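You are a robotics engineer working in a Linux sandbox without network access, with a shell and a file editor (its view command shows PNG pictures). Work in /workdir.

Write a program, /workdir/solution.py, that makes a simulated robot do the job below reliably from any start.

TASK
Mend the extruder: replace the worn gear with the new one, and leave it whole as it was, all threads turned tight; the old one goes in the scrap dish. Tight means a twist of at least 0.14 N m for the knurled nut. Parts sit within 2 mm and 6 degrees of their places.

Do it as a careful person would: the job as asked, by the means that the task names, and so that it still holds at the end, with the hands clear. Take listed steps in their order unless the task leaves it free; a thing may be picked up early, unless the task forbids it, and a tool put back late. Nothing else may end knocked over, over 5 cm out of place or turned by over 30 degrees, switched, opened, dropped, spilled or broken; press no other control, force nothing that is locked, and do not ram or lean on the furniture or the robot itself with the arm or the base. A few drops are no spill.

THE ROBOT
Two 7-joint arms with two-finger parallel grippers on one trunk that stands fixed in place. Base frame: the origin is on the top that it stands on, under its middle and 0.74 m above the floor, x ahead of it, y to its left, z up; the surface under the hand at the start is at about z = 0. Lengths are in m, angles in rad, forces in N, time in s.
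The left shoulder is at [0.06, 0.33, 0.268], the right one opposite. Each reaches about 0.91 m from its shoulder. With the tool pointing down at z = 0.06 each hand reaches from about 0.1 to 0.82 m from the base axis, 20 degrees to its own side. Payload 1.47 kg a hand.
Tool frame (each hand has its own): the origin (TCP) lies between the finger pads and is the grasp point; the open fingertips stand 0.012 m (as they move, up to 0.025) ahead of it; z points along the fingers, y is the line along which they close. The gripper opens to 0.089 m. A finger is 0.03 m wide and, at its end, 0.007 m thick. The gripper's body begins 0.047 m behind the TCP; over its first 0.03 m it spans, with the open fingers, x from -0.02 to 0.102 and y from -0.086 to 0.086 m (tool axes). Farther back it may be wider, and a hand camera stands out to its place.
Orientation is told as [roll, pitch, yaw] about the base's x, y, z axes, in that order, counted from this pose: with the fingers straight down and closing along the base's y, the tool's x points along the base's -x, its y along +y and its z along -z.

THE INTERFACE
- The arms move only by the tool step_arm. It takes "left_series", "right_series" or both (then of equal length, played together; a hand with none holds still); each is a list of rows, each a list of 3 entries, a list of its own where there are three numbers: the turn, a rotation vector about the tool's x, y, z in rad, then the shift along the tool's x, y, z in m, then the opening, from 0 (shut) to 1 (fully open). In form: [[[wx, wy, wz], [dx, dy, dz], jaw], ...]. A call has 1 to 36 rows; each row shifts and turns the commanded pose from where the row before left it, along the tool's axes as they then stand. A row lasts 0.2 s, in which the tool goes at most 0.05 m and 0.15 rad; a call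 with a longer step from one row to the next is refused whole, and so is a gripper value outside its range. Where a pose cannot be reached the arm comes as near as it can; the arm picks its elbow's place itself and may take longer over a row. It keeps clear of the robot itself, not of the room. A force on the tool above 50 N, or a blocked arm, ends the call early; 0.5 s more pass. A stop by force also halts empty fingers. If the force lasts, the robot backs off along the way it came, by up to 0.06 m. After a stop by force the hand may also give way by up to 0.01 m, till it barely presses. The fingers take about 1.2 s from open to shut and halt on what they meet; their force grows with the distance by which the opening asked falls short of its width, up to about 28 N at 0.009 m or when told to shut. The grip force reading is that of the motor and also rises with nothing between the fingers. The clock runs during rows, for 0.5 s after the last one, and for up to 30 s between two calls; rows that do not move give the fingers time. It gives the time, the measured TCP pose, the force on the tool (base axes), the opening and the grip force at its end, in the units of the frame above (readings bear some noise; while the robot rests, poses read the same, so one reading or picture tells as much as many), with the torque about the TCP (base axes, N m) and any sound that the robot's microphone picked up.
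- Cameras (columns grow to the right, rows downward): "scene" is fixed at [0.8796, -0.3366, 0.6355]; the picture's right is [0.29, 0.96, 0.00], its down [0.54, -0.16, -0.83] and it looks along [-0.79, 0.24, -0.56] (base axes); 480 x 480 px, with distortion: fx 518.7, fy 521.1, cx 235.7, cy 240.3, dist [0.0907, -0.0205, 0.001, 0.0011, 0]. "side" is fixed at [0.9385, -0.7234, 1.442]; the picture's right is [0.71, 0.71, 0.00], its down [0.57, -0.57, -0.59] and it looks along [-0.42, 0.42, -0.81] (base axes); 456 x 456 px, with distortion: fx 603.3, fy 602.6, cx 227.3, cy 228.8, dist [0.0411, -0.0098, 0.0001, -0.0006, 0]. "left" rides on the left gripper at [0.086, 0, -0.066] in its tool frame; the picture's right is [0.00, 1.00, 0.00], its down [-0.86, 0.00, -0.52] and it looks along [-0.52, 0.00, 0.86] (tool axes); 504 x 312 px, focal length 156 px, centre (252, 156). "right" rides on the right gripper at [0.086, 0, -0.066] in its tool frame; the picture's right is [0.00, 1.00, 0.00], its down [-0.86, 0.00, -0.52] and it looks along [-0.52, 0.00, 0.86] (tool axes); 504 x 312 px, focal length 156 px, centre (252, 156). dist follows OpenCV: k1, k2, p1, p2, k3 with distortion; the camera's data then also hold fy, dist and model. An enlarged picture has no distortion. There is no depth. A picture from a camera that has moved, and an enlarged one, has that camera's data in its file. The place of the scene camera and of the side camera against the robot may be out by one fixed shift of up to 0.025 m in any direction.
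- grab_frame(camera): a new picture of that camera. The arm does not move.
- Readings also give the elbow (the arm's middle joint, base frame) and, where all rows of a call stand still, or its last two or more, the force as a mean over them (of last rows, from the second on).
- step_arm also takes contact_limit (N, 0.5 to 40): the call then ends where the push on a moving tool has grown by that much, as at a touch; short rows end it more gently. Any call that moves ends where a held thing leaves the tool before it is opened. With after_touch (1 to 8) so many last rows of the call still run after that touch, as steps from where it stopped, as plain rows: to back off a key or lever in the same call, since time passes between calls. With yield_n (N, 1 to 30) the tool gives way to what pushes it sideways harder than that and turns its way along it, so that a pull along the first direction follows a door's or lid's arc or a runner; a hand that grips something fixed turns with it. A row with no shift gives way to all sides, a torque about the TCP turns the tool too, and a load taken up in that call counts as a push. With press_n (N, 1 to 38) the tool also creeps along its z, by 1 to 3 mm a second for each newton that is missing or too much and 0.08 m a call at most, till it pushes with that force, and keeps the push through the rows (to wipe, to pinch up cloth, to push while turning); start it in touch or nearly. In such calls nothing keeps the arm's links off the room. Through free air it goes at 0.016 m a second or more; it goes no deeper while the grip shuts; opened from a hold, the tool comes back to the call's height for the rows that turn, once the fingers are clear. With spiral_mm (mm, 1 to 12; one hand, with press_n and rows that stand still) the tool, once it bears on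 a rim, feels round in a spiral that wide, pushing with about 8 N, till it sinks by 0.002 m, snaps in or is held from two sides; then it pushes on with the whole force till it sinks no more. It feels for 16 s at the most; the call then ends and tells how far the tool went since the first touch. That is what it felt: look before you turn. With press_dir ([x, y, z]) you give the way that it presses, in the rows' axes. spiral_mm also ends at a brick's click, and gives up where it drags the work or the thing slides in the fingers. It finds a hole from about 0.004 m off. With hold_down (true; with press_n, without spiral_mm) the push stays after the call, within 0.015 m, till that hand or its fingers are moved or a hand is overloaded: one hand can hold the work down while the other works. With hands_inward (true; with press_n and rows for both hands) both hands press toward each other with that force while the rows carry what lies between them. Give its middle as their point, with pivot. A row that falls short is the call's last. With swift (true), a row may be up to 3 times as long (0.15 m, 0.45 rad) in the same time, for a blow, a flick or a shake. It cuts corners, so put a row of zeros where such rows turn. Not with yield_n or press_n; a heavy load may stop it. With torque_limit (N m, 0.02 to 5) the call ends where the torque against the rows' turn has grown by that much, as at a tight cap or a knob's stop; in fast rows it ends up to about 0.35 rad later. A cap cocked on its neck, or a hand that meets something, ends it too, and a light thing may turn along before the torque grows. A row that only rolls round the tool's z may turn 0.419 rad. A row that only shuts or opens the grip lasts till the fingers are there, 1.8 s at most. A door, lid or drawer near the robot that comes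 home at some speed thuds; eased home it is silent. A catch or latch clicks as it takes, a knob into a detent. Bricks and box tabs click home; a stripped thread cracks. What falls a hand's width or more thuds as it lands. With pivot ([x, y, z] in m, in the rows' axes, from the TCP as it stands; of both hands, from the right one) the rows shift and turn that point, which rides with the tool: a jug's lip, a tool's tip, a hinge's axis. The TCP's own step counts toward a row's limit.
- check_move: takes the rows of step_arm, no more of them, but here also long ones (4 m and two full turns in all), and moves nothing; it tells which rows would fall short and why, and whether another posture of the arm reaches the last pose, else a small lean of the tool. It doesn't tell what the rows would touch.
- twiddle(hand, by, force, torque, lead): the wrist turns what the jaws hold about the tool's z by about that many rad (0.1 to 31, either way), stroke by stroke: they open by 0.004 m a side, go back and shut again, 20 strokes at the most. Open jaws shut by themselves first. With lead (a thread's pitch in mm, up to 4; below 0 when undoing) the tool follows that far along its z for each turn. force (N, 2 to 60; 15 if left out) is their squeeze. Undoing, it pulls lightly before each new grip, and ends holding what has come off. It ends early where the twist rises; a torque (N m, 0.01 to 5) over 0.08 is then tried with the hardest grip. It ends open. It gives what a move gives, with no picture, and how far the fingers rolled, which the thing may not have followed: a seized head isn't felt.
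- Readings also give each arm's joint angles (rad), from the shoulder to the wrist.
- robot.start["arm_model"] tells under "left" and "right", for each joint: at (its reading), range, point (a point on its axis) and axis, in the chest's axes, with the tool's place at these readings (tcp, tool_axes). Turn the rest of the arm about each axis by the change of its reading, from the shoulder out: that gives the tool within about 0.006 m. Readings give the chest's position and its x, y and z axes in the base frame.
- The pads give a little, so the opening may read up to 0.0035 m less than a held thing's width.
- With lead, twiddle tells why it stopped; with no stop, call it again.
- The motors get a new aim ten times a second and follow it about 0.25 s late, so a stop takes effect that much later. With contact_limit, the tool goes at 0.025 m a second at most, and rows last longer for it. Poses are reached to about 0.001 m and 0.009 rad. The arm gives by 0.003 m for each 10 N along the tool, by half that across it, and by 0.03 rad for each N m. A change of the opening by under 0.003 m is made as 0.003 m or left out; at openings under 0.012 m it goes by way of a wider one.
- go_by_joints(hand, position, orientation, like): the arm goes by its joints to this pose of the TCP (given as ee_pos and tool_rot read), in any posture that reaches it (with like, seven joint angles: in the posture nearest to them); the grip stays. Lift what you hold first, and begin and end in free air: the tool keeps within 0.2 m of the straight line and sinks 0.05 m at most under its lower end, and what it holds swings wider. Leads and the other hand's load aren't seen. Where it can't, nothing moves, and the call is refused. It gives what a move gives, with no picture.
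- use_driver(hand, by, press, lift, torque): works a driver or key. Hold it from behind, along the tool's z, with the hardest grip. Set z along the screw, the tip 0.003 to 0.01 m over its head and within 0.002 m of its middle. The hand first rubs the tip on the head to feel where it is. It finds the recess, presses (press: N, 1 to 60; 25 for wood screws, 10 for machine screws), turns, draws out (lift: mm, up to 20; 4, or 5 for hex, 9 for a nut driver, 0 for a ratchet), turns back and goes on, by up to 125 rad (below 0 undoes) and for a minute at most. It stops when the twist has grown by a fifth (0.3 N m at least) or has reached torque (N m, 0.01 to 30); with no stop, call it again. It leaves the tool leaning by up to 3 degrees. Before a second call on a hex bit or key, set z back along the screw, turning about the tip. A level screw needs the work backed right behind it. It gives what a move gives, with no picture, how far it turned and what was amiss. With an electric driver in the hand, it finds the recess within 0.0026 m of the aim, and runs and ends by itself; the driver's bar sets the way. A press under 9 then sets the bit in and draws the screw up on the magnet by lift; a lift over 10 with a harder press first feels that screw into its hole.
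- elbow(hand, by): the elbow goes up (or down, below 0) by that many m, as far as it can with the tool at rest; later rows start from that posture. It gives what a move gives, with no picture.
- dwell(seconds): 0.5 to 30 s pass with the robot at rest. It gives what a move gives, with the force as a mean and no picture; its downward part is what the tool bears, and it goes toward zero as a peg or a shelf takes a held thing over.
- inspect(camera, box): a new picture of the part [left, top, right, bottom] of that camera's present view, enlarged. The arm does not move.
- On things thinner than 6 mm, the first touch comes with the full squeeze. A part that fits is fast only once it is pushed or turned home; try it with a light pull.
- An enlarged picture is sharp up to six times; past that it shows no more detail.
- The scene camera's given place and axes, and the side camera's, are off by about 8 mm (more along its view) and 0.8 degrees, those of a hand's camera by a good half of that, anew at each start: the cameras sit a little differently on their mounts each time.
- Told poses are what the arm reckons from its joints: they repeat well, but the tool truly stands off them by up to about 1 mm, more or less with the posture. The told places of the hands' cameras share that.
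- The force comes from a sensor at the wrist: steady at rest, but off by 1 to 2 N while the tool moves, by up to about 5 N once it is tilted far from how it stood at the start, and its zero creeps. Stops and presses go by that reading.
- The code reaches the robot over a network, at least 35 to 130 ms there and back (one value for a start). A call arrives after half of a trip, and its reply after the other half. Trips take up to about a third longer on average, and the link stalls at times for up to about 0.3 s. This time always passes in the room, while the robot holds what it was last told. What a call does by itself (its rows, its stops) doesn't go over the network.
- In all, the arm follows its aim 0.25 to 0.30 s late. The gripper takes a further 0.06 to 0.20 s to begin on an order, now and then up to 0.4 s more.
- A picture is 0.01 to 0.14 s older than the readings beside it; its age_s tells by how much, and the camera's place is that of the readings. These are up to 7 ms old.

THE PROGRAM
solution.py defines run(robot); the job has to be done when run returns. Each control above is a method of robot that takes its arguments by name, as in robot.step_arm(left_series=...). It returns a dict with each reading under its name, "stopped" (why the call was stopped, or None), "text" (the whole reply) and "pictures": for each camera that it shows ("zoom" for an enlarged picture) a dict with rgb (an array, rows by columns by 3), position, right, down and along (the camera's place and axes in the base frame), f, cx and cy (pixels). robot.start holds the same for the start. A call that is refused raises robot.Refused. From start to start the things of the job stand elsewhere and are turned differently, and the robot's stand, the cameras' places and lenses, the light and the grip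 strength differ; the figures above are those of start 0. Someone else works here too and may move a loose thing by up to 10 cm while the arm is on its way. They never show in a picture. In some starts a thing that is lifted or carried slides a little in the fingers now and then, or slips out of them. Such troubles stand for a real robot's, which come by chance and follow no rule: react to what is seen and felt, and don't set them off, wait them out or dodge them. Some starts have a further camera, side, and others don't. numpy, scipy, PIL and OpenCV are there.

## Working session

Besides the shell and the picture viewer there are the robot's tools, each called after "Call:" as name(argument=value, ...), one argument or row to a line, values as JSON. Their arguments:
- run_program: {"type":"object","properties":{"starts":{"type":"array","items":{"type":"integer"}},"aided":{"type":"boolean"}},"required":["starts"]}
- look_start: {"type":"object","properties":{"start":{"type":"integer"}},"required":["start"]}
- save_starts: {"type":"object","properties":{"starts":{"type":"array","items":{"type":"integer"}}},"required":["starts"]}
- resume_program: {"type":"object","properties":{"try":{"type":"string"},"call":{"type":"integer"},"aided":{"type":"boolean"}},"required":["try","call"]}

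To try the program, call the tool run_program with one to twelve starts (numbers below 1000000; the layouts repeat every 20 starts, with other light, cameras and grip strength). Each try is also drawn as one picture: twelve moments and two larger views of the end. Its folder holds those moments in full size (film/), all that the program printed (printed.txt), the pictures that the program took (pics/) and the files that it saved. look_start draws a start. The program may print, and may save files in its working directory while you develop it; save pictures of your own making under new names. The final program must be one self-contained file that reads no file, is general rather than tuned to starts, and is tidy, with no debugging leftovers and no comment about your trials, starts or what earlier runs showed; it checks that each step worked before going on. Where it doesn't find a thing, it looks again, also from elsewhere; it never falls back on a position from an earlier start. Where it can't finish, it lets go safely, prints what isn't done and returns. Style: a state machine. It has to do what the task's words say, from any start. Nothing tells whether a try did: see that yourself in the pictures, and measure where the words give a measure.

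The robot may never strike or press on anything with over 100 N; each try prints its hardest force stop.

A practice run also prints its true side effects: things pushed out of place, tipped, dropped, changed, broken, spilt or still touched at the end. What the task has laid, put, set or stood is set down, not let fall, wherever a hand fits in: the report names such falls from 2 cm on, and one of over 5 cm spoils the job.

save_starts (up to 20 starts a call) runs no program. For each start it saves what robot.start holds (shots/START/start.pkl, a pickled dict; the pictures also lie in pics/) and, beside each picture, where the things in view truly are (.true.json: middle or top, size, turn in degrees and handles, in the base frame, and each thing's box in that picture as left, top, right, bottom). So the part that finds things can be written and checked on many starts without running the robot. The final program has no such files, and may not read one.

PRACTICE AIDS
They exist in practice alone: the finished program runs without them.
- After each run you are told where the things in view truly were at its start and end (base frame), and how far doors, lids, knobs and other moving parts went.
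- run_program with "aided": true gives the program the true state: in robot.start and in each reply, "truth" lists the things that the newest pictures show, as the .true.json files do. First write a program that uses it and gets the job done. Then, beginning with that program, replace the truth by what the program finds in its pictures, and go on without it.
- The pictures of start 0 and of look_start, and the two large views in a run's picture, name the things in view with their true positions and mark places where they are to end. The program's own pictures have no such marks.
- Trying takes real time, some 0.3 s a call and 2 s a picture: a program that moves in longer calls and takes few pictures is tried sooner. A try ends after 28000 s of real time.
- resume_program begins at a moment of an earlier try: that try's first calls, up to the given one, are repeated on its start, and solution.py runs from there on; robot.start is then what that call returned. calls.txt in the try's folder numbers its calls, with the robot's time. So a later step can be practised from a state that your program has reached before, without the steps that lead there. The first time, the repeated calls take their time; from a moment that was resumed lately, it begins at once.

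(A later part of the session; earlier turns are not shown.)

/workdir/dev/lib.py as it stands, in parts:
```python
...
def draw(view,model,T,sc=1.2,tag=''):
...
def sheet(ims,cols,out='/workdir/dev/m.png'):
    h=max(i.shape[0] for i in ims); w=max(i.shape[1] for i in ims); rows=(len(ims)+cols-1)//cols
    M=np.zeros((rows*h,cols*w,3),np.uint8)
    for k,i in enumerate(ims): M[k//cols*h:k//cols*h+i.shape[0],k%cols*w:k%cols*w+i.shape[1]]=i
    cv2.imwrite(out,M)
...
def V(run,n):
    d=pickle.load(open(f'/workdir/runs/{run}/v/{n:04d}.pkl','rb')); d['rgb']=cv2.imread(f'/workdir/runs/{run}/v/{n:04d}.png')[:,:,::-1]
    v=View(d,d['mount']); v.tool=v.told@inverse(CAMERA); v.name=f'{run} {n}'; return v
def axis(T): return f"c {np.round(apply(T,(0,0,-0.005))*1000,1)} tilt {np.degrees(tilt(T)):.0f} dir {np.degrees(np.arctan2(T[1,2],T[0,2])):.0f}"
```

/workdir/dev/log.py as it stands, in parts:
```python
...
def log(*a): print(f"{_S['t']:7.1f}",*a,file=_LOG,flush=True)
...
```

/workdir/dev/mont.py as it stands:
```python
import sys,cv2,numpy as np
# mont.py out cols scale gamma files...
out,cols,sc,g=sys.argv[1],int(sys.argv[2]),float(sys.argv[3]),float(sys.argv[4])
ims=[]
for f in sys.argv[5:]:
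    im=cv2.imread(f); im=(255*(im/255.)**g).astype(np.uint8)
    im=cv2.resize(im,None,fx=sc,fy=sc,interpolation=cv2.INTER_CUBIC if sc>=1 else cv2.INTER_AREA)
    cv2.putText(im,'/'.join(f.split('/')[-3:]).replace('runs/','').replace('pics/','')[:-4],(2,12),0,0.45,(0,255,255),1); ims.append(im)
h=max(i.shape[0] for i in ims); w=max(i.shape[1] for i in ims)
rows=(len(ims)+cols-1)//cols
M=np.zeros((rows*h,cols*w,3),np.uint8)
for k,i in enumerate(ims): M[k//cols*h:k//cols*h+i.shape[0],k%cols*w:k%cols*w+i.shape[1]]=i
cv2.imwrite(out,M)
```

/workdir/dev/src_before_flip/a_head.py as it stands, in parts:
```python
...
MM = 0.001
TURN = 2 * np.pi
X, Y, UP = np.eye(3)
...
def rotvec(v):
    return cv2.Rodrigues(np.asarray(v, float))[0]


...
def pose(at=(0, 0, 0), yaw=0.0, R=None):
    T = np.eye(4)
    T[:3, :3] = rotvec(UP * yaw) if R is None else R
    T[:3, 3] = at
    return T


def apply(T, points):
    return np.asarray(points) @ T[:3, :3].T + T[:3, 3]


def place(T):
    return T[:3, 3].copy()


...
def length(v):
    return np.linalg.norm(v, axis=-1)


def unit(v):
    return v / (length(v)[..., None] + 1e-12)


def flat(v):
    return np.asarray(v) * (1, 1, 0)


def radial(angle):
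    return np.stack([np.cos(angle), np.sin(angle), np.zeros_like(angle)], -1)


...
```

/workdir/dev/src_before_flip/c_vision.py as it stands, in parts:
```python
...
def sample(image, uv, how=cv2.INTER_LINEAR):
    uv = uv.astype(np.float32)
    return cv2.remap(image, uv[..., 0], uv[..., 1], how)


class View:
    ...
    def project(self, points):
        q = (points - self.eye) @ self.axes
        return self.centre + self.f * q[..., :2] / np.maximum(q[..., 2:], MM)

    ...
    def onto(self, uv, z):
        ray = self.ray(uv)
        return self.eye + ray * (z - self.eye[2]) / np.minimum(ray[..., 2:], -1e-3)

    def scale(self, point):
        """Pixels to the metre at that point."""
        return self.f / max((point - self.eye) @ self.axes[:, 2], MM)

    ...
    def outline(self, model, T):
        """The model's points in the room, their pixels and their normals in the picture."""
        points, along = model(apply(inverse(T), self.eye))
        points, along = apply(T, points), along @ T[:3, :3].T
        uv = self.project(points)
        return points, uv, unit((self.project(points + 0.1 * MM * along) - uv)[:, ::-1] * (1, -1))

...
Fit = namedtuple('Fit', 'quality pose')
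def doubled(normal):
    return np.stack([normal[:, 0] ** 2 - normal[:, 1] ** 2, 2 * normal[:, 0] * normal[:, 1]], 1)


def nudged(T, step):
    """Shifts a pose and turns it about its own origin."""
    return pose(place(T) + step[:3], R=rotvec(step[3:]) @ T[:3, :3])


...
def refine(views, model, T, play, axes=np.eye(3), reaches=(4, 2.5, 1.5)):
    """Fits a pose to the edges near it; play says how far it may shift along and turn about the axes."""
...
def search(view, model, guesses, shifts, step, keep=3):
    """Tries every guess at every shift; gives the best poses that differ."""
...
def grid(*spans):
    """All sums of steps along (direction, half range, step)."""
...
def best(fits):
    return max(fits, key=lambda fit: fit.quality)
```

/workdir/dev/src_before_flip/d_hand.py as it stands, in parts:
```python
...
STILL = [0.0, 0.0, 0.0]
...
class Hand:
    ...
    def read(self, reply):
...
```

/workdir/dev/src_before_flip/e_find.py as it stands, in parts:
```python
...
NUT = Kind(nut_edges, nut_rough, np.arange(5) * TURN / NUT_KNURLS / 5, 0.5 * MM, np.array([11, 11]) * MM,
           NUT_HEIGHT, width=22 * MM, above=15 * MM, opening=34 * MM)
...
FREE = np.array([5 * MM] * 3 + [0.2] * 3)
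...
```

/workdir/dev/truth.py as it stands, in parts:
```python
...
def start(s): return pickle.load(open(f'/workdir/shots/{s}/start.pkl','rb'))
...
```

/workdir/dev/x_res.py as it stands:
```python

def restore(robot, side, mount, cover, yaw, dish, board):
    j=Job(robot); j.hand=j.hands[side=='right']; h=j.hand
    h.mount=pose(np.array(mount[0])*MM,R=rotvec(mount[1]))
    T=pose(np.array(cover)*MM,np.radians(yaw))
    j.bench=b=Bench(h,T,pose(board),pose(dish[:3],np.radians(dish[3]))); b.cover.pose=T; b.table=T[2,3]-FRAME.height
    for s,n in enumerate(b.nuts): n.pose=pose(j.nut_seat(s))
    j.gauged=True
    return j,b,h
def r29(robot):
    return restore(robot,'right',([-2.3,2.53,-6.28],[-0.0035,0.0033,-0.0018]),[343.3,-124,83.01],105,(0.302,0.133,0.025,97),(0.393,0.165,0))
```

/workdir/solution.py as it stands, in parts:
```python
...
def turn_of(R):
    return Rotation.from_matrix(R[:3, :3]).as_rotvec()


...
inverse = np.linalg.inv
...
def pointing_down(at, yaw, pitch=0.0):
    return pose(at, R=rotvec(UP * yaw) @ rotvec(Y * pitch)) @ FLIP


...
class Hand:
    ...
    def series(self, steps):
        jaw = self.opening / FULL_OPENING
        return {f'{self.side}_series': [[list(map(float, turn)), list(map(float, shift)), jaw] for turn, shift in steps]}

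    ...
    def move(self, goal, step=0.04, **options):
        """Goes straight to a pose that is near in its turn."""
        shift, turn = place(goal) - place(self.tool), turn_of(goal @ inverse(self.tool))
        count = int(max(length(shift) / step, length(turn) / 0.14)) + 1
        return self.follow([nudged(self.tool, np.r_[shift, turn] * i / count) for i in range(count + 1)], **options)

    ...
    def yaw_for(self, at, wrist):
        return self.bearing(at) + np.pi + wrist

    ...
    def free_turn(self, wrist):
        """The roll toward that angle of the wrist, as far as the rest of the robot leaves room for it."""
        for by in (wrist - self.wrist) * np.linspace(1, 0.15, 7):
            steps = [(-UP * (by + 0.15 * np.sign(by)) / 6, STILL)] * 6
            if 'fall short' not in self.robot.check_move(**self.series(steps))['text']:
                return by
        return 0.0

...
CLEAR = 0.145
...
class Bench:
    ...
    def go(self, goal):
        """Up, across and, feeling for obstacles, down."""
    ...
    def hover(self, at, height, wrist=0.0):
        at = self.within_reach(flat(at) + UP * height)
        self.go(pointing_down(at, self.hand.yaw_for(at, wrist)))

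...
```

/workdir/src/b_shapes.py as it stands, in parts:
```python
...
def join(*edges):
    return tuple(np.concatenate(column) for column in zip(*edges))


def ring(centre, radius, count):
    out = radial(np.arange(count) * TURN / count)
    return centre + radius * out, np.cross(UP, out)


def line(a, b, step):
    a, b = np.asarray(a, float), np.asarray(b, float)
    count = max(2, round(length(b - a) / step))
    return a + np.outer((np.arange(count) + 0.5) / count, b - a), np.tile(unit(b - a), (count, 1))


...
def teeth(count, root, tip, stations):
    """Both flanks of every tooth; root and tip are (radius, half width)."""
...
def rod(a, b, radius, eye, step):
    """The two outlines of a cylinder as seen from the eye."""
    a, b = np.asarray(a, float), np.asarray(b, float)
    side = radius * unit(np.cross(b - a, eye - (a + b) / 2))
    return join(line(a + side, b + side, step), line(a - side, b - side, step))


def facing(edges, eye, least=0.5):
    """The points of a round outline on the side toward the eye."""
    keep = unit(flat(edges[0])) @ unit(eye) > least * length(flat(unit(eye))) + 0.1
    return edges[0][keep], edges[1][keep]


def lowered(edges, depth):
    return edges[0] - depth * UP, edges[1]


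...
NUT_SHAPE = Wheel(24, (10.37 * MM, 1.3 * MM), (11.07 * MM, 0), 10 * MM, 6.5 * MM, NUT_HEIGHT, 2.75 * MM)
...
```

View /tmp/m.png

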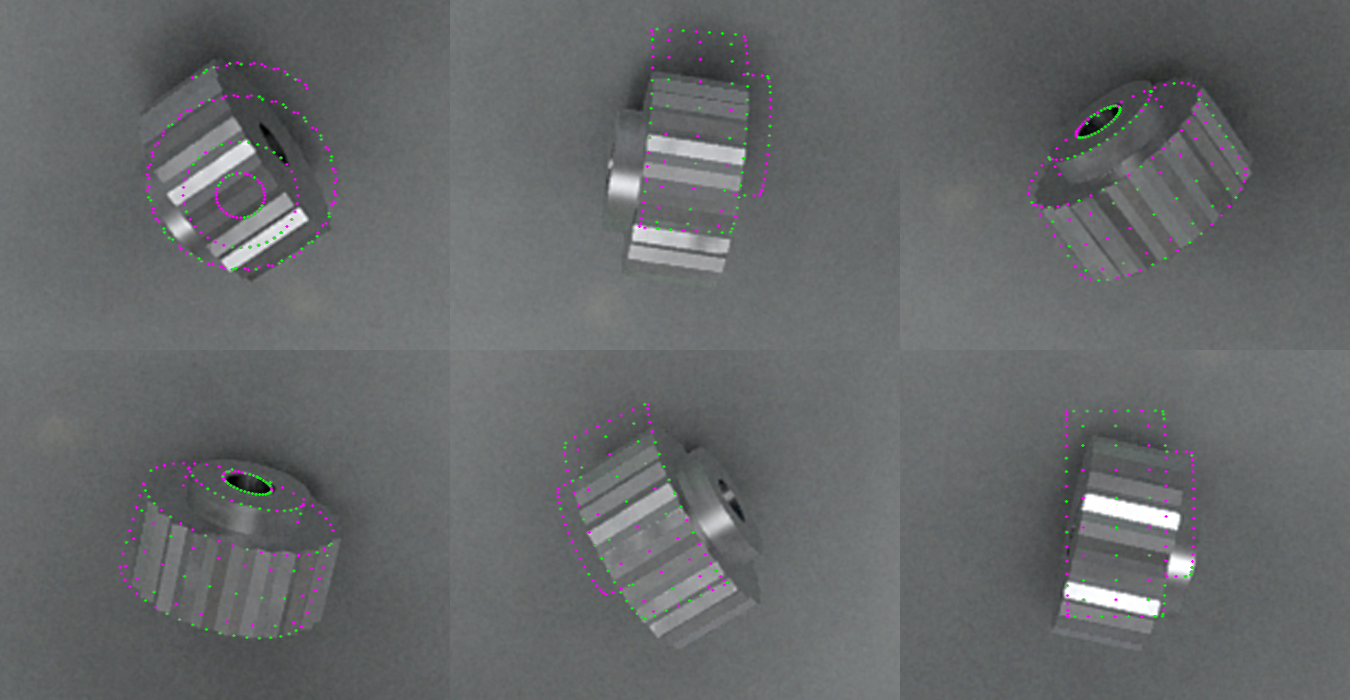

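```bash
cd /workdir && cat > /tmp/t2.py <<'E'
exec(open('/workdir/dev/lib.py').read())
S=NUT_SHAPE
def side(eye,self=S,fine=True):
    rise = unit(eye + UP * self.thickness / 2)[2]
    radius = (self.root[0] + self.tip[0]) / 2
    bore, collar = ring(0, self.bore, 24), ring(-UP * self.height, self.hub, 32)
    rim=teeth(self.count,self.root,self.tip,(0.5,)) if fine else ring(0,radius,44)
    near = facing(rim, eye, 0)
    ridges = facing(ring(0, self.tip[0], 2*self.count), eye, 0.3)[0]
    parts = [near, lowered(near, self.thickness), rod(STILL, -UP * self.thickness, radius, eye, 1.5 * MM),
             *(line(p, p - UP * self.thickness, 3 * MM) for p in ridges)]
    if rise < 0.2:
        parts += [facing(collar, eye, 0), rod(-UP * self.thickness, -UP * self.height, self.hub, eye, MM)]
    if abs(rise) > 0.2:
        parts += [lowered(bore, self.height * (rise < 0)),
                  lowered(facing(rim, eye * (-1, -1, 1), 0), self.thickness * (rise < 0))]
    return join(*parts)
def lying(c,a): 
    R=rotvec(radial(np.array(a+np.pi/2))*np.pi/2); return pose(c+R@(UP*0.005),R=R)
def msearch(views,model,guesses,shifts,step,keep=3):
    found=[]
    for T in guesses:
        score=0
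        for view in views:
            flow = view.flow(max(1, 0.5 * step * view.scale(place(T))))
            points, _, normal = view.outline(model, T)
            score = score+(sample(flow, view.project(points + shifts[:, None])) * doubled(normal)).sum(2).mean(1)/len(views)
        for _ in range(keep):
            b = score.argmax()
            found.append(Fit(score[b], nudged(T, np.r_[shifts[b], 0, 0, 0])))
            score[length(shifts - shifts[b]) < 3 * step] = -1
    return sorted(found, key=lambda fit: -fit.quality)[:keep]
ims=[]
for ns in ((3,7,11),(5,9,13),(3,5,7,9,11,13)):
    views=[V('029_start29',n) for n in ns]
    t=time.time()
    g=msearch(views,lambda e:side(e,fine=False),[lying(np.array([0.404,0.0,0.0105]),a) for a in np.arange(24)*TURN/24],grid((X,0.008,MM),(Y,0.008,MM)),MM,keep=8)
    print(ns,time.time()-t)
    for f in g:
        r=best(refine(views,side,f.pose@pose(yaw=y),FREE,reaches=(3,2,1.5)) for y in NUT.turns)
        print(f'   {f.quality:.2f}',axis(f.pose),'->',f'{r.quality:.2f}',axis(r.pose))
r=best(refine(views,side,g[0].pose@pose(yaw=y),FREE,reaches=(3,2,1.5)) for y in NUT.turns)
sheet([draw(v,side,r.pose,2.2)[170:520,330:780] for v in views],3,'/tmp/m.png')
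E
python3 /tmp/t2.py
```

```text
(3, 7, 11) 0.20167279243469238
   0.43 c [401.    2.   10.5] tilt 90 dir -150 -> 0.62 c [401.5   1.5  10.9] tilt 90 dir -147
   0.37 c [401.    2.   10.5] tilt 90 dir 30 -> 0.49 c [401.4   1.7  10.9] tilt 90 dir 32
   0.29 c [403.   -1.   10.5] tilt 90 dir -150 -> 0.32 c [403.   -0.8  10.6] tilt 91 dir -150
   0.28 c [402.   -1.   10.5] tilt 90 dir 30 -> 0.34 c [401.9  -0.8  10.8] tilt 92 dir 31
   0.26 c [403.    2.   10.5] tilt 90 dir 45 -> 0.30 c [402.8   2.   10.7] tilt 91 dir 44
   0.24 c [399.    5.   10.5] tilt 90 dir -150 -> 0.29 c [399.1   4.9  10.8] tilt 87 dir -151
   0.24 c [404.   -2.   10.5] tilt 90 dir -135 -> 0.30 c [404.2  -2.   10.5] tilt 91 dir -135
   0.23 c [399.    5.   10.5] tilt 90 dir 30 -> 0.29 c [399.3   5.1  11.1] tilt 91 dir 30
(5, 9, 13) 0.2039203643798828
   0.40 c [402.    1.   10.5] tilt 90 dir -150 -> 0.56 c [401.8   1.2  10.8] tilt 90 dir -147
   0.39 c [402.    1.   10.5] tilt 90 dir 30 -> 0.52 c [401.8   1.1  10.8] tilt 90 dir 33
   0.34 c [400.    4.   10.5] tilt 90 dir -150 -> 0.30 c [399.9   3.9  10.6] tilt 90 dir -149
   0.32 c [404.   -2.   10.5] tilt 90 dir 30 -> 0.37 c [404.   -1.7  10.7] tilt 89 dir 32
   0.32 c [400.    4.   10.5] tilt 90 dir 30 -> 0.30 c [399.7   4.   10.2] tilt 90 dir 31
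   0.30 c [404.   -2.   10.5] tilt 90 dir -150 -> 0.37 c [404.   -1.7  10.7] tilt 91 dir -148
   0.25 c [403.    0.   10.5] tilt 90 dir -135 -> 0.32 c [402.9  -0.1  10.6] tilt 89 dir -136
   0.24 c [404.   -1.   10.5] tilt 90 dir 45 -> 0.30 c [404.2  -0.9  10.5] tilt 90 dir 45
(3, 5, 7, 9, 11, 13) 0.41002726554870605
   0.41 c [401.    2.   10.5] tilt 90 dir -150 -> 0.55 c [401.5   1.5  10.8] tilt 90 dir -148
   0.37 c [401.    2.   10.5] tilt 90 dir 30 -> 0.46 c [401.4   1.7  10.8] tilt 90 dir 32
   0.30 c [403.   -1.   10.5] tilt 90 dir -150 -> 0.30 c [403.2  -1.2  10.8] tilt 90 dir -149
   0.29 c [403.   -1.   10.5] tilt 90 dir 30 -> 0.32 c [403.1  -0.8  10.7] tilt 90 dir 31
   0.26 c [399.    5.   10.5] tilt 90 dir 30 -> 0.25 c [399.4   4.7  10.5] tilt 90 dir 30
   0.25 c [399.    5.   10.5] tilt 90 dir -150 -> 0.26 c [399.3   4.9  10.8] tilt 90 dir -150
   0.24 c [403.    2.   10.5] tilt 90 dir 45 -> 0.29 c [402.8   2.   10.5] tilt 91 dir 44
   0.23 c [403.    0.   10.5] tilt 90 dir -135 -> 0.29 c [403.1  -0.   10.7] tilt 90 dir -135
```

View /tmp/m.png

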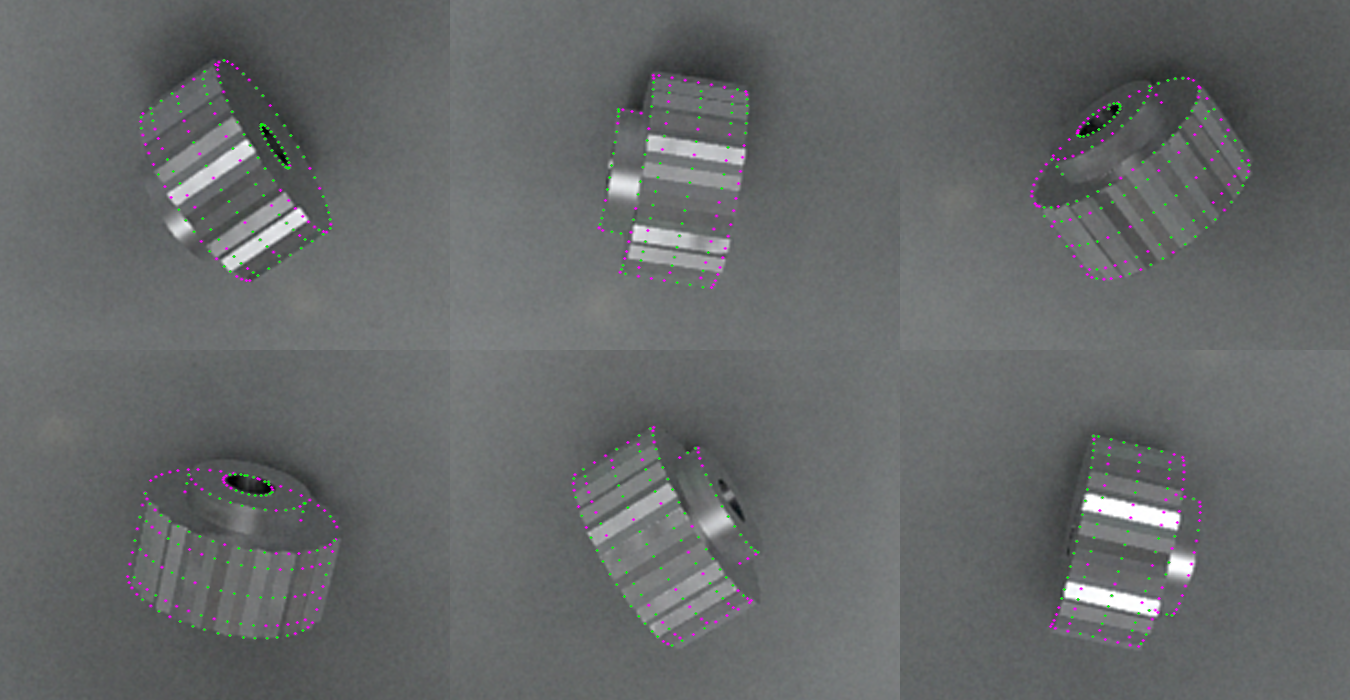

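```bash
cd /workdir && cat > /tmp/t3.py <<'E'
exec(open('/tmp/t2.py').read().split('ims=[]')[0])
true=np.array([0.4015,0.0015,0.0108])
rough=lambda e:side(e,fine=False)
def calm(v,T):
    p=ring(apply(T,-UP*0.005),0.022,32)[0]
    return 1-length(sample(v.flow(1.5),v.project(p)[None])[0]).mean()
L_=[('029_start29',n) for n in range(4,15,2)]+[('028_start29',n) for n in range(51,125)]
for run,n in L_:
    v=V(run,n)
    c=v.onto(v.size/2,0)
    if v.scale(c)>2600: continue
    g=search(v,rough,[lying(flat(c)+UP*0.013,a) for a in np.arange(16)*TURN/16],grid((X,0.1,2*MM),(Y,0.1,2*MM)),2*MM,keep=12)
    out=[];seen=[]
    for f in g:
        if all(length(place(f.pose)-p)>0.015 for p in seen):
            seen.append(place(f.pose)); out.append(f"{'*' if length(place(f.pose)-true)<0.015 else ''}{f.quality:.2f}/{calm(v,f.pose):.2f}")
    if g[0].quality>0.2: print(run[:3],n,np.round(c[:2],2),'IN' if abs(c-true)[:2].max()<0.1 else '  ',out[:4])
E
python3 /tmp/t3.py
```

```text
029 4 [ 0.41 -0.01] IN ['*0.36/0.90', '0.24/0.94', '0.24/0.82']
029 6 [ 0.42 -0.02] IN ['0.34/0.60', '*0.32/0.88', '0.30/0.43']
029 8 [0.42 0.02] IN ['*0.36/0.87', '0.31/0.66', '0.25/0.58']
029 10 [0.43 0.02] IN ['*0.26/0.85', '0.23/0.60', '0.22/0.66', '*0.21/0.79']
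029 12 [0.41 0.02] IN ['*0.35/0.90', '0.34/0.66']
029 14 [0.38 0.02] IN ['*0.37/0.88', '0.29/0.63', '0.27/0.74']
028 51 [0.44 0.03] IN ['0.31/0.88', '0.25/0.64', '0.25/0.62', '*0.24/0.82']
028 52 [0.56 0.02]    ['0.27/0.69', '0.23/0.47', '0.20/0.68']
028 53 [0.31 0.04] IN ['*0.39/0.91', '0.27/0.65', '0.25/0.66']
028 54 [ 0.44 -0.1 ]    ['*0.38/0.89', '0.34/0.31', '0.33/0.27', '0.31/0.59']
028 59 [0.43 0.16]    ['0.28/0.71', '0.25/0.62', '0.25/0.61', '0.24/0.66']
028 62 [0.56 0.15]    ['0.28/0.67', '0.28/0.36', '0.24/0.70']
028 64 [ 0.32 -0.09] IN ['0.33/0.73', '0.33/0.64', '0.32/0.46']
028 69 [0.3  0.16]    ['0.28/0.54', '0.27/0.70', '0.27/0.38', '0.23/0.64']
028 70 [0.39 0.01] IN ['*0.37/0.89', '0.29/0.74', '0.27/0.62', '0.24/0.53']
028 72 [0.51 0.02]    ['*0.34/0.94', '0.26/0.78', '0.19/0.84', '0.18/0.63']
028 73 [ 0.27 -0.  ]    ['0.30/0.40', '0.29/0.67', '0.23/0.53', '0.23/0.68']
028 74 [ 0.39 -0.1 ]    ['*0.39/0.92', '0.33/0.40', '0.32/0.83', '0.32/0.70']
028 79 [0.39 0.12]    ['0.28/0.46', '0.25/0.77', '0.24/0.72', '0.23/0.86']
028 82 [ 0.51 -0.09]    ['0.21/0.70', '0.21/0.71', '0.18/0.77', '0.18/0.77']
028 83 [0.51 0.13]    ['0.29/0.78', '0.22/0.68', '0.21/0.67', '0.20/0.80']
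028 85 [ 0.27 -0.11]    ['0.36/0.35', '0.32/0.57', '0.31/0.46', '0.30/0.57']
028 90 [0.28 0.13]    ['0.30/0.65', '0.29/0.85', '0.27/0.67', '0.26/0.46']
028 91 [ 0.41 -0.02] IN ['*0.31/0.85', '0.31/0.50', '0.25/0.56']
028 93 [ 0.53 -0.02]    ['0.30/0.79', '0.28/0.77', '0.24/0.69', '0.23/0.80']
028 94 [ 0.3  -0.02] IN ['*0.37/0.90', '0.25/0.61', '*0.24/0.84', '0.22/0.84']
028 95 [ 0.41 -0.13]    ['0.29/0.89', '0.28/0.61', '0.27/0.67', '0.27/0.78']
028 99 [0.42 0.1 ] IN ['*0.36/0.95', '0.30/0.71', '0.26/0.74', '0.25/0.64']
028 101 [ 0.53 -0.13]    ['0.21/0.85', '0.20/0.82', '0.19/0.86', '0.19/0.84']
028 102 [0.53 0.1 ]    ['0.32/0.67', '0.28/0.74', '0.25/0.75', '0.25/0.58']
028 104 [ 0.29 -0.14]    ['0.33/0.68', '0.32/0.56', '0.30/0.80', '0.30/0.69']
028 109 [0.31 0.1 ]    ['0.27/0.39', '0.26/0.57', '0.24/0.50', '0.23/0.68']
028 110 [ 0.19 -0.01]    ['0.25/0.65', '0.15/0.57', '0.12/0.69', '0.11/0.74']
028 111 [ 0.42 -0.25]    ['0.32/0.62', '0.30/0.50', '0.27/0.61', '0.25/0.32']
028 113 [0.43 0.22]    ['0.27/0.86', '0.20/0.85', '0.20/0.74', '0.19/0.77']
028 114 [ 0.19 -0.14]    ['0.26/0.69', '0.16/0.65', '0.16/0.73', '0.16/0.82']
028 115 [0.2  0.11]    ['0.25/0.49', '0.21/0.62', '0.18/0.72', '0.18/0.72']
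028 116 [ 0.3  -0.25]    ['0.35/0.60', '0.34/0.71', '0.26/0.28', '0.26/0.49']
028 118 [0.32 0.23]    ['0.25/0.66', '0.20/0.68', '0.20/0.82', '0.19/0.68']
028 119 [ 0.54 -0.25]    ['0.22/0.72', '0.16/0.75', '0.14/0.85', '0.14/0.86']
028 120 [0.54 0.22]    ['0.32/0.74', '0.30/0.78', '0.25/0.73', '0.22/0.74']
028 121 [0.2  0.24]    ['0.24/0.59', '0.21/0.59', '0.18/0.96', '0.17/0.68']
028 124 [ 0.07 -0.13]    ['0.31/0.78', '0.29/0.79', '0.28/0.64']
```

```bash
cd /workdir && cat > /tmp/t4.py <<'E'
exec(open('/workdir/dev/lib.py').read())
true=np.array([0.4015,0.0015,0.0108])
def lumps(view,station,radius,W=1.5):
    step=2*MM
    cells=(grid((X,0.12,step),(Y,0.12,step))+station).reshape(121,121,3)
    uv=view.project(cells)
    seen=((uv>0)&(uv<view.size-1)).all(2)
    busy=np.where(seen,length(sample(view.flow(1),uv)),0.3)
    inner,outer=(ndimage.gaussian_filter(busy,k*radius/step,mode='nearest') for k in (0.7,1.4))
    y,x=np.ogrid[-20:21,-20:21]; r=np.hypot(x,y)*step/radius
    K=(r<1.1)/(r<1.1).sum()-W*((r>1.5)&(r<2.1))/((r>1.5)&(r<2.1)).sum()
    s=cv2.filter2D(busy,-1,K)
    pk=(s==ndimage.maximum_filter(s,15))&(s>0.05)
    o=np.argsort(-s[pk]); return s[pk][o],cells[pk][o]
L_=[('029_start29',n) for n in range(4,15,2)]+[('028_start29',n) for n in range(51,125)]
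for run,n in L_:
    v=V(run,n)
    c=v.onto(v.size/2,0)
    if v.scale(c)>2600: continue
    s,p=lumps(v,flat(c)+UP*0.008,0.011)
    out=[f"{'*' if length(flat(q-true))<0.015 else ''}{a:.2f}@{q[0]*100:.0f},{q[1]*100:.0f}" for a,q in zip(s,p) if a>0.15]
    if out or abs(c-true)[:2].max()<0.1: print(run[:3],n,'IN' if abs(c-true)[:2].max()<0.1 else '  ',' '.join(out[:5]))
E
python3 /tmp/t4.py
```

```text
029 4 IN *0.53@40,0 0.20@31,9 0.19@34,9 0.19@47,9
029 6 IN *0.51@40,-0 0.46@47,10 0.33@43,10 0.29@30,-12 0.25@37,10
029 8 IN *0.48@40,-0 0.24@48,11 0.21@33,13 0.21@38,10 0.20@42,10
029 10 IN *0.48@40,-0 0.25@33,14 0.23@35,-10 0.19@47,10 0.18@41,11
029 12 IN *0.49@40,0 0.21@31,-8 0.21@37,-6 0.20@48,-9
029 14 IN *0.53@40,0 0.25@47,11 0.23@30,-8 0.22@35,-10 0.21@46,12
028 51 IN *0.37@40,0 0.31@47,10 0.27@33,13 0.24@33,15 0.21@37,-7
028 52    0.30@49,11 0.25@44,14 0.21@49,14
028 53 IN *0.59@40,0 0.32@30,-8 0.27@26,15 0.26@26,13 0.25@27,10
028 54    *0.53@40,-0 0.22@38,-8 0.18@56,-20 0.16@56,-14 0.16@56,-12
028 59    0.35@33,16 0.32@48,15 0.22@34,13 0.20@31,9 0.19@34,11
028 61    0.16@57,-22 0.16@57,1
028 62    0.28@48,16 0.23@50,20 0.23@49,13 0.21@49,11 0.17@45,10
028 64 IN 0.56@34,-17 0.33@35,-21 0.23@38,-21 0.20@33,-13
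028 69    0.29@33,10 0.28@27,15 0.27@27,9 0.26@33,17 0.21@31,9
028 70 IN *0.53@40,0 0.25@47,11 0.23@46,12 0.23@32,-11 0.20@36,-6
028 72    *0.49@41,-0 0.26@48,11 0.17@56,-8
028 73    *0.37@39,1 0.31@27,9 0.23@31,9 0.21@27,12 0.18@32,-12
028 74    *0.59@40,0 0.48@35,-17 0.29@36,-20 0.25@33,-11 0.19@34,-22
028 79    0.38@48,16 *0.38@40,0 0.30@33,17 0.25@33,10 0.24@31,10
028 82    0.30@39,-14 0.28@39,-16
028 83    *0.49@40,1 0.39@48,16
028 85    0.25@39,-12 0.19@39,1 0.17@29,-9 0.16@37,-19
028 90    0.30@34,17 0.28@34,11 0.25@34,14 0.23@27,14 0.22@27,12
028 91 IN *0.50@40,0 0.43@47,10 0.37@29,-9 0.35@44,10 0.25@36,-12
028 93    *0.62@41,-0 0.23@48,10 0.17@57,-4 0.15@65,10
028 94 IN *0.60@40,0 0.29@34,10 0.28@42,10 0.15@36,-7
028 95    0.57@31,-11 0.29@36,-11 0.24@34,-6 0.22@31,-8 0.16@37,-15
028 99 IN *0.51@40,1 0.38@48,16 0.23@33,16 0.22@48,11 0.22@34,13
028 102    *0.43@41,0 0.35@48,16 0.32@48,11 0.19@50,19 0.16@42,10
028 104    0.56@36,-11 0.24@34,-8 0.20@37,-15
028 109    0.34@33,17 0.31@27,17 0.22@27,13 0.21@27,10 0.20@38,22
028 111    0.20@33,-19 0.19@39,-18 0.16@37,-15
028 113    0.30@48,16 0.30@33,17 0.16@31,22 0.15@31,17 0.15@34,11
028 114    0.27@31,-15
028 115    0.29@27,16 0.27@27,13 0.27@32,17 0.26@27,10 0.25@30,17
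028 116    0.19@33,-16 0.19@32,-19 0.18@38,-18 0.16@37,-15
028 118    0.29@33,17 0.25@26,15 0.21@29,17 0.18@33,14 0.17@34,13
028 120    0.35@48,15 0.27@49,32 0.18@42,10 0.16@47,34 0.16@48,10
028 121    0.19@12,34 0.16@8,27
028 124    0.28@-1,-1 0.23@-1,-13 0.23@8,-3 0.17@1,-6
```

```bash
cd /workdir && cat > dev/x_a.py <<'E'

def run(robot):
    j,b,h=r29(robot)
    at=np.array([0.402,0.003,0.011])
    b.hover(at,CLEAR,0)
    WR=(-2.3,-2,-1.5,-1,-0.5,0,0.5,1,1.5,2,2.3)
    print(WR)
    for r in (0.28,0.34,0.4,0.46,0.52,0.58,0.66):
      for bear in (0.0,0.8):
        res=[]
        p=flat(h.shoulder)+r*radial(np.array(bear))+UP*CLEAR
        for wr in WR:
            yaw=h.yaw_for(p,wr)
            a=pointing_down(p,yaw); c=pointing_down(p,yaw,1.35); d=pointing_down(flat(p)+UP*0.026,yaw,1.35)
            mid=pointing_down((p+place(h.tool))/2,h.yaw_for((p+place(h.tool))/2,(wr+h.wrist)/2))
            P=[h.tool,mid,a,c,d]; steps=[inverse(x)@y for x,y in zip(P,P[1:])]
            t=robot.check_move(**h.series([(turn_of(s),place(s)) for s in steps]))['text']
            res.append(' .' if 'fall short' in t else 'OK'); log(r,bear,wr,t[:300].replace('\n',' '))
        print(r,bear,*res)
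    n=0
    for spot,wr in (((0.45,0.0),-1.5),((0.48,-0.28),0.9),((0.48,-0.28),-1.4),((0.55,-0.25),0),((0.4,-0.33),1.8)):
        p=np.r_[spot,0.2]; yaw=h.yaw_for(p,wr); b.go(pointing_down(p,yaw)); q0=h.joints
        h.move(pointing_down(p,yaw,1.35)); q1=h.joints
        print(spot,wr,q0.round(2),q1.round(2),'err',round(length(place(h.tool)-p)*1000,1))
        cv2.imwrite(f'scene{n}.png',robot.grab_frame(camera='scene')['pictures']['scene']['rgb'][:,:,::-1]); n+=1
        h.move(pointing_down(p,yaw)); print('   back',h.joints.round(2))
E
cp dev/src_before_flip/b_shapes.py /tmp/b_old.py; cat dev/src_before_flip/[a-g]_*.py dev/log.py dev/x_res.py dev/x_a.py > solution.py; python3 -c "
import pickle;s=pickle.load(open('shots/9/start.pkl','rb'));m=s['arm_model']['right']
print(m)" | cut -c1-1500
```

```text
{'at': [1.28788, -0.74438, -0.73496, 2.20662, -0.47281, 1.53781, -2.42845], 'range': [[-3.05433, 3.05433], [-2.02458, 2.05949], [-3.05433, 3.05433], [-0.05236, 3.15905], [-3.05433, 3.05433], [-1.65806, 3.10669], [-3.05433, 3.05433]], 'point': [[0.06, -0.33, 0.0], [0.06, -0.33, 0.0], [0.0046, -0.5206, 0.2155], [0.0464, -0.503, 0.2419], [0.3291, -0.3029, 0.2998], [0.3291, -0.3029, 0.2998], [0.3865, -0.253, 0.2029]], 'axis': [[0.0, 0.0, 1.0], [-0.9602, 0.2792, 0.0], [-0.1892, -0.6506, 0.7354], [-0.5747, 0.6807, 0.4543], [0.753, 0.6573, -0.0323], [-0.6576, 0.7533, -0.001], [0.0011, -0.0003, -1.0]], 'slides': [False, False, False, False, False, False, False], 'tcp': [0.3866, -0.253, 0.0531], 'tool_axes': [[-1.0, -0.0046, -0.0011], [-0.0046, 1.0, -0.0003], [0.0011, -0.0003, -1.0]]}
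```

Call:
resume_program(
  try="028_start29",
  call=158,
)

```text
start 29: the program ran to its end; ended at 307 s after 177 calls; force stops 0; side effects: none; picture: runs/030_start29/film.png
truly, at the start (base frame, m): extruder middle [0.345, -0.126, 0.045], turned 106.0 degrees; new gear middle [0.474, 0.128, 0.015], turned -137.0 degrees; extruder cover middle [0.344, -0.122, 0.08], turned 106.0 degrees; knurled nut middle [0.354, -0.158, 0.09], turned 106.0 degrees; knurled nut middle [0.333, -0.087, 0.09], turned 106.0 degrees; worn gear middle [0.342, -0.116, 0.067], turned 106.0 degrees; scrap dish top [0.302, 0.133, 0.01], turned 97.0 degrees; parts board middle [0.393, 0.165, 0.009], turned 83.0 degrees; scrap dish middle [0.302, 0.133, 0.017], turned -83.0 degrees
truly, at the end (base frame, m): extruder middle [0.344, -0.128, 0.045], turned 105.0 degrees; new gear middle [0.474, 0.128, 0.015], turned -137.0 degrees; extruder cover middle [0.343, -0.124, 0.08], turned 105.0 degrees; knurled nut middle [0.402, 0.003, 0.011], turned -57.0 degrees; knurled nut middle [0.333, -0.088, 0.09], turned 105.0 degrees; worn gear middle [0.341, -0.118, 0.067], turned 105.0 degrees; scrap dish top [0.302, 0.133, 0.01], turned 97.0 degrees; orange t-shirt middle [0.385, 0.566, 0.026], its own corners (two of the hem, then the upper outer ends) [[0.474, 0.519, 0.002], [0.357, 0.637, 0.002], [0.338, 0.615, 0.016], [0.408, 0.492, 0.001]], the middle of its top edge [0.277, 0.63, 0.008], 20% lying open
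(-2.3, -2, -1.5, -1, -0.5, 0, 0.5, 1, 1.5, 2, 2.3)
0.28 0.0 OK OK OK OK  .  .  . OK OK OK OK
0.28 0.8 OK OK  . OK  .  .  . OK OK OK OK
0.34 0.0 OK OK OK OK OK  . OK OK OK OK OK
0.34 0.8 OK OK OK  . OK  .  . OK OK OK OK
0.4 0.0 OK OK OK OK OK  . OK OK OK OK OK
0.4 0.8 OK OK OK OK OK  . OK OK OK OK OK
0.46 0.0 OK OK OK OK OK OK OK OK OK OK OK
0.46 0.8 OK OK OK OK OK OK OK OK OK OK OK
0.52 0.0  . OK OK OK OK OK OK OK OK OK  .
0.52 0.8  . OK OK OK OK OK OK OK OK OK  .
0.58 0.0  .  . OK OK OK OK OK OK OK  .  .
0.58 0.8  .  . OK OK OK OK OK OK OK  .  .
0.66 0.0  .  . OK OK OK OK OK OK OK  .  .
0.66 0.8  .  . OK OK OK OK OK OK OK  .  .
(0.45, 0.0) -1.5 [ 1.12  0.18 -0.44  1.93  0.09  1.06  1.44] [ 1.58  0.6  -0.5   1.82 -0.96  1.5   2.32] err 1.3
   back [ 1.1   0.17 -0.42  1.93  0.08  1.06  1.44]
(0.48, -0.28) 0.9 [ 0.89 -0.17 -0.75  2.26 -0.12  1.01 -0.8 ] [ 1.15 -1.28 -1.57  2.74  0.25  0.28 -1.78] err 1.4
   back [ 0.84 -0.17 -0.69  2.26 -0.13  1.01 -0.79]
(0.48, -0.28) -1.4 [ 0.59 -0.14 -0.46  2.26 -0.07  1.    1.45] [ 0.85  0.28 -0.18  2.2  -1.1   1.59  2.51] err 0.7
   back [ 0.61 -0.14 -0.47  2.26 -0.08  1.01  1.46]
(0.55, -0.25) 0 [ 0.59  0.13 -0.44  1.98  0.06  1.04 -0.04] [-0.01  0.38  0.19  2.75  0.02 -1.33 -0.08] err 0.7
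   back [ 0.52  0.12 -0.38  1.99  0.05  1.04 -0.04]
(0.4, -0.33) 1.8 [ 0.55 -0.48 -0.51  2.53 -0.26  1.05 -1.58] [ 0.33  0.56 -1.02  2.07  0.98  2.18 -2.88] err 1.1
   back [ 0.56 -0.48 -0.52  2.52 -0.26  1.06 -1.57]
```

```bash
cd /workdir && python3 dev/mont.py /tmp/m.png 5 0.7 0.9 runs/030_start29/scene?.png; grep " \. r" runs/030_start29/log.txt | awk '{print}' | sed 's/  */ /g' | cut -c1-75 | tail -16
```

```text
 244.4 . r [402.4 2.8 145.2] y-2.37 wr0.03 q3 -0.25 ex0.12 F [-0.4 -0.3 -0.
 265.7 . r [449.8 0.6 199.9] y2.34 wr-1.44 q3 -0.44 ex0.12 F [-0.4 -0.6 -0.
 268.3 . r [450.6 0.3 201.1] y2.35 wr-2.32 q3 -0.50 ex0.08 F [-0.4 -0.2 0.5
 271.3 . r [449.3 -0.1 200.2] y2.35 wr-1.44 q3 -0.42 ex0.12 F [-0.3 -0.3 -0
 274.5 . r [ 479. -280.7 198.6] y-2.12 wr0.81 q3 -0.75 ex0.08 F [-0.6 -0.4 
 277.3 . r [ 480.3 -278.7 199.7] y-2.12 wr1.77 q3 -1.57 ex-0.01 F [-0.4 -0.
 280.1 . r [ 479.1 -280.4 200. ] y-2.13 wr0.79 q3 -0.69 ex0.08 F [-0.5 0.6 
 284.2 . r [ 480.5 -280.1 200.5] y1.86 wr-1.45 q3 -0.46 ex0.08 F [-0.4 -0.5
 286.9 . r [ 480.5 -279.7 200.4] y1.86 wr-2.51 q3 -0.18 ex0.15 F [-0.3 -0.7
 289.7 . r [ 479.3 -280.1 200.5] y1.86 wr-1.46 q3 -0.47 ex0.08 F [-0.5 -1.7
 292.7 . r [ 549.7 -249.9 200.3] y-2.98 wr0.04 q3 -0.44 ex0.14 F [-0.4 -0.4
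 295.8 . r [ 549.5 -249.8 200.5] y-2.98 wr0.07 q3 0.19 ex0.22 F [0.1 0. 0.1
 298.6 . r [ 551.1 -249.8 200.1] y-2.98 wr0.04 q3 -0.38 ex0.14 F [-0.3 -0.5
 301.8 . r [ 398.9 -329.9 198.6] y-1.34 wr1.58 q3 -0.51 ex-0.01 F [-0.3 -0.
 304.5 . r [ 401. -329.9 200.4] y-1.34 wr2.88 q3 -1.02 ex0.24 F [-0.1 0.1 -
 307.3 . r [ 400. -330.5 200.7] y-1.35 wr1.57 q3 -0.52 ex-0.01 F [-0.1 -0.3
```

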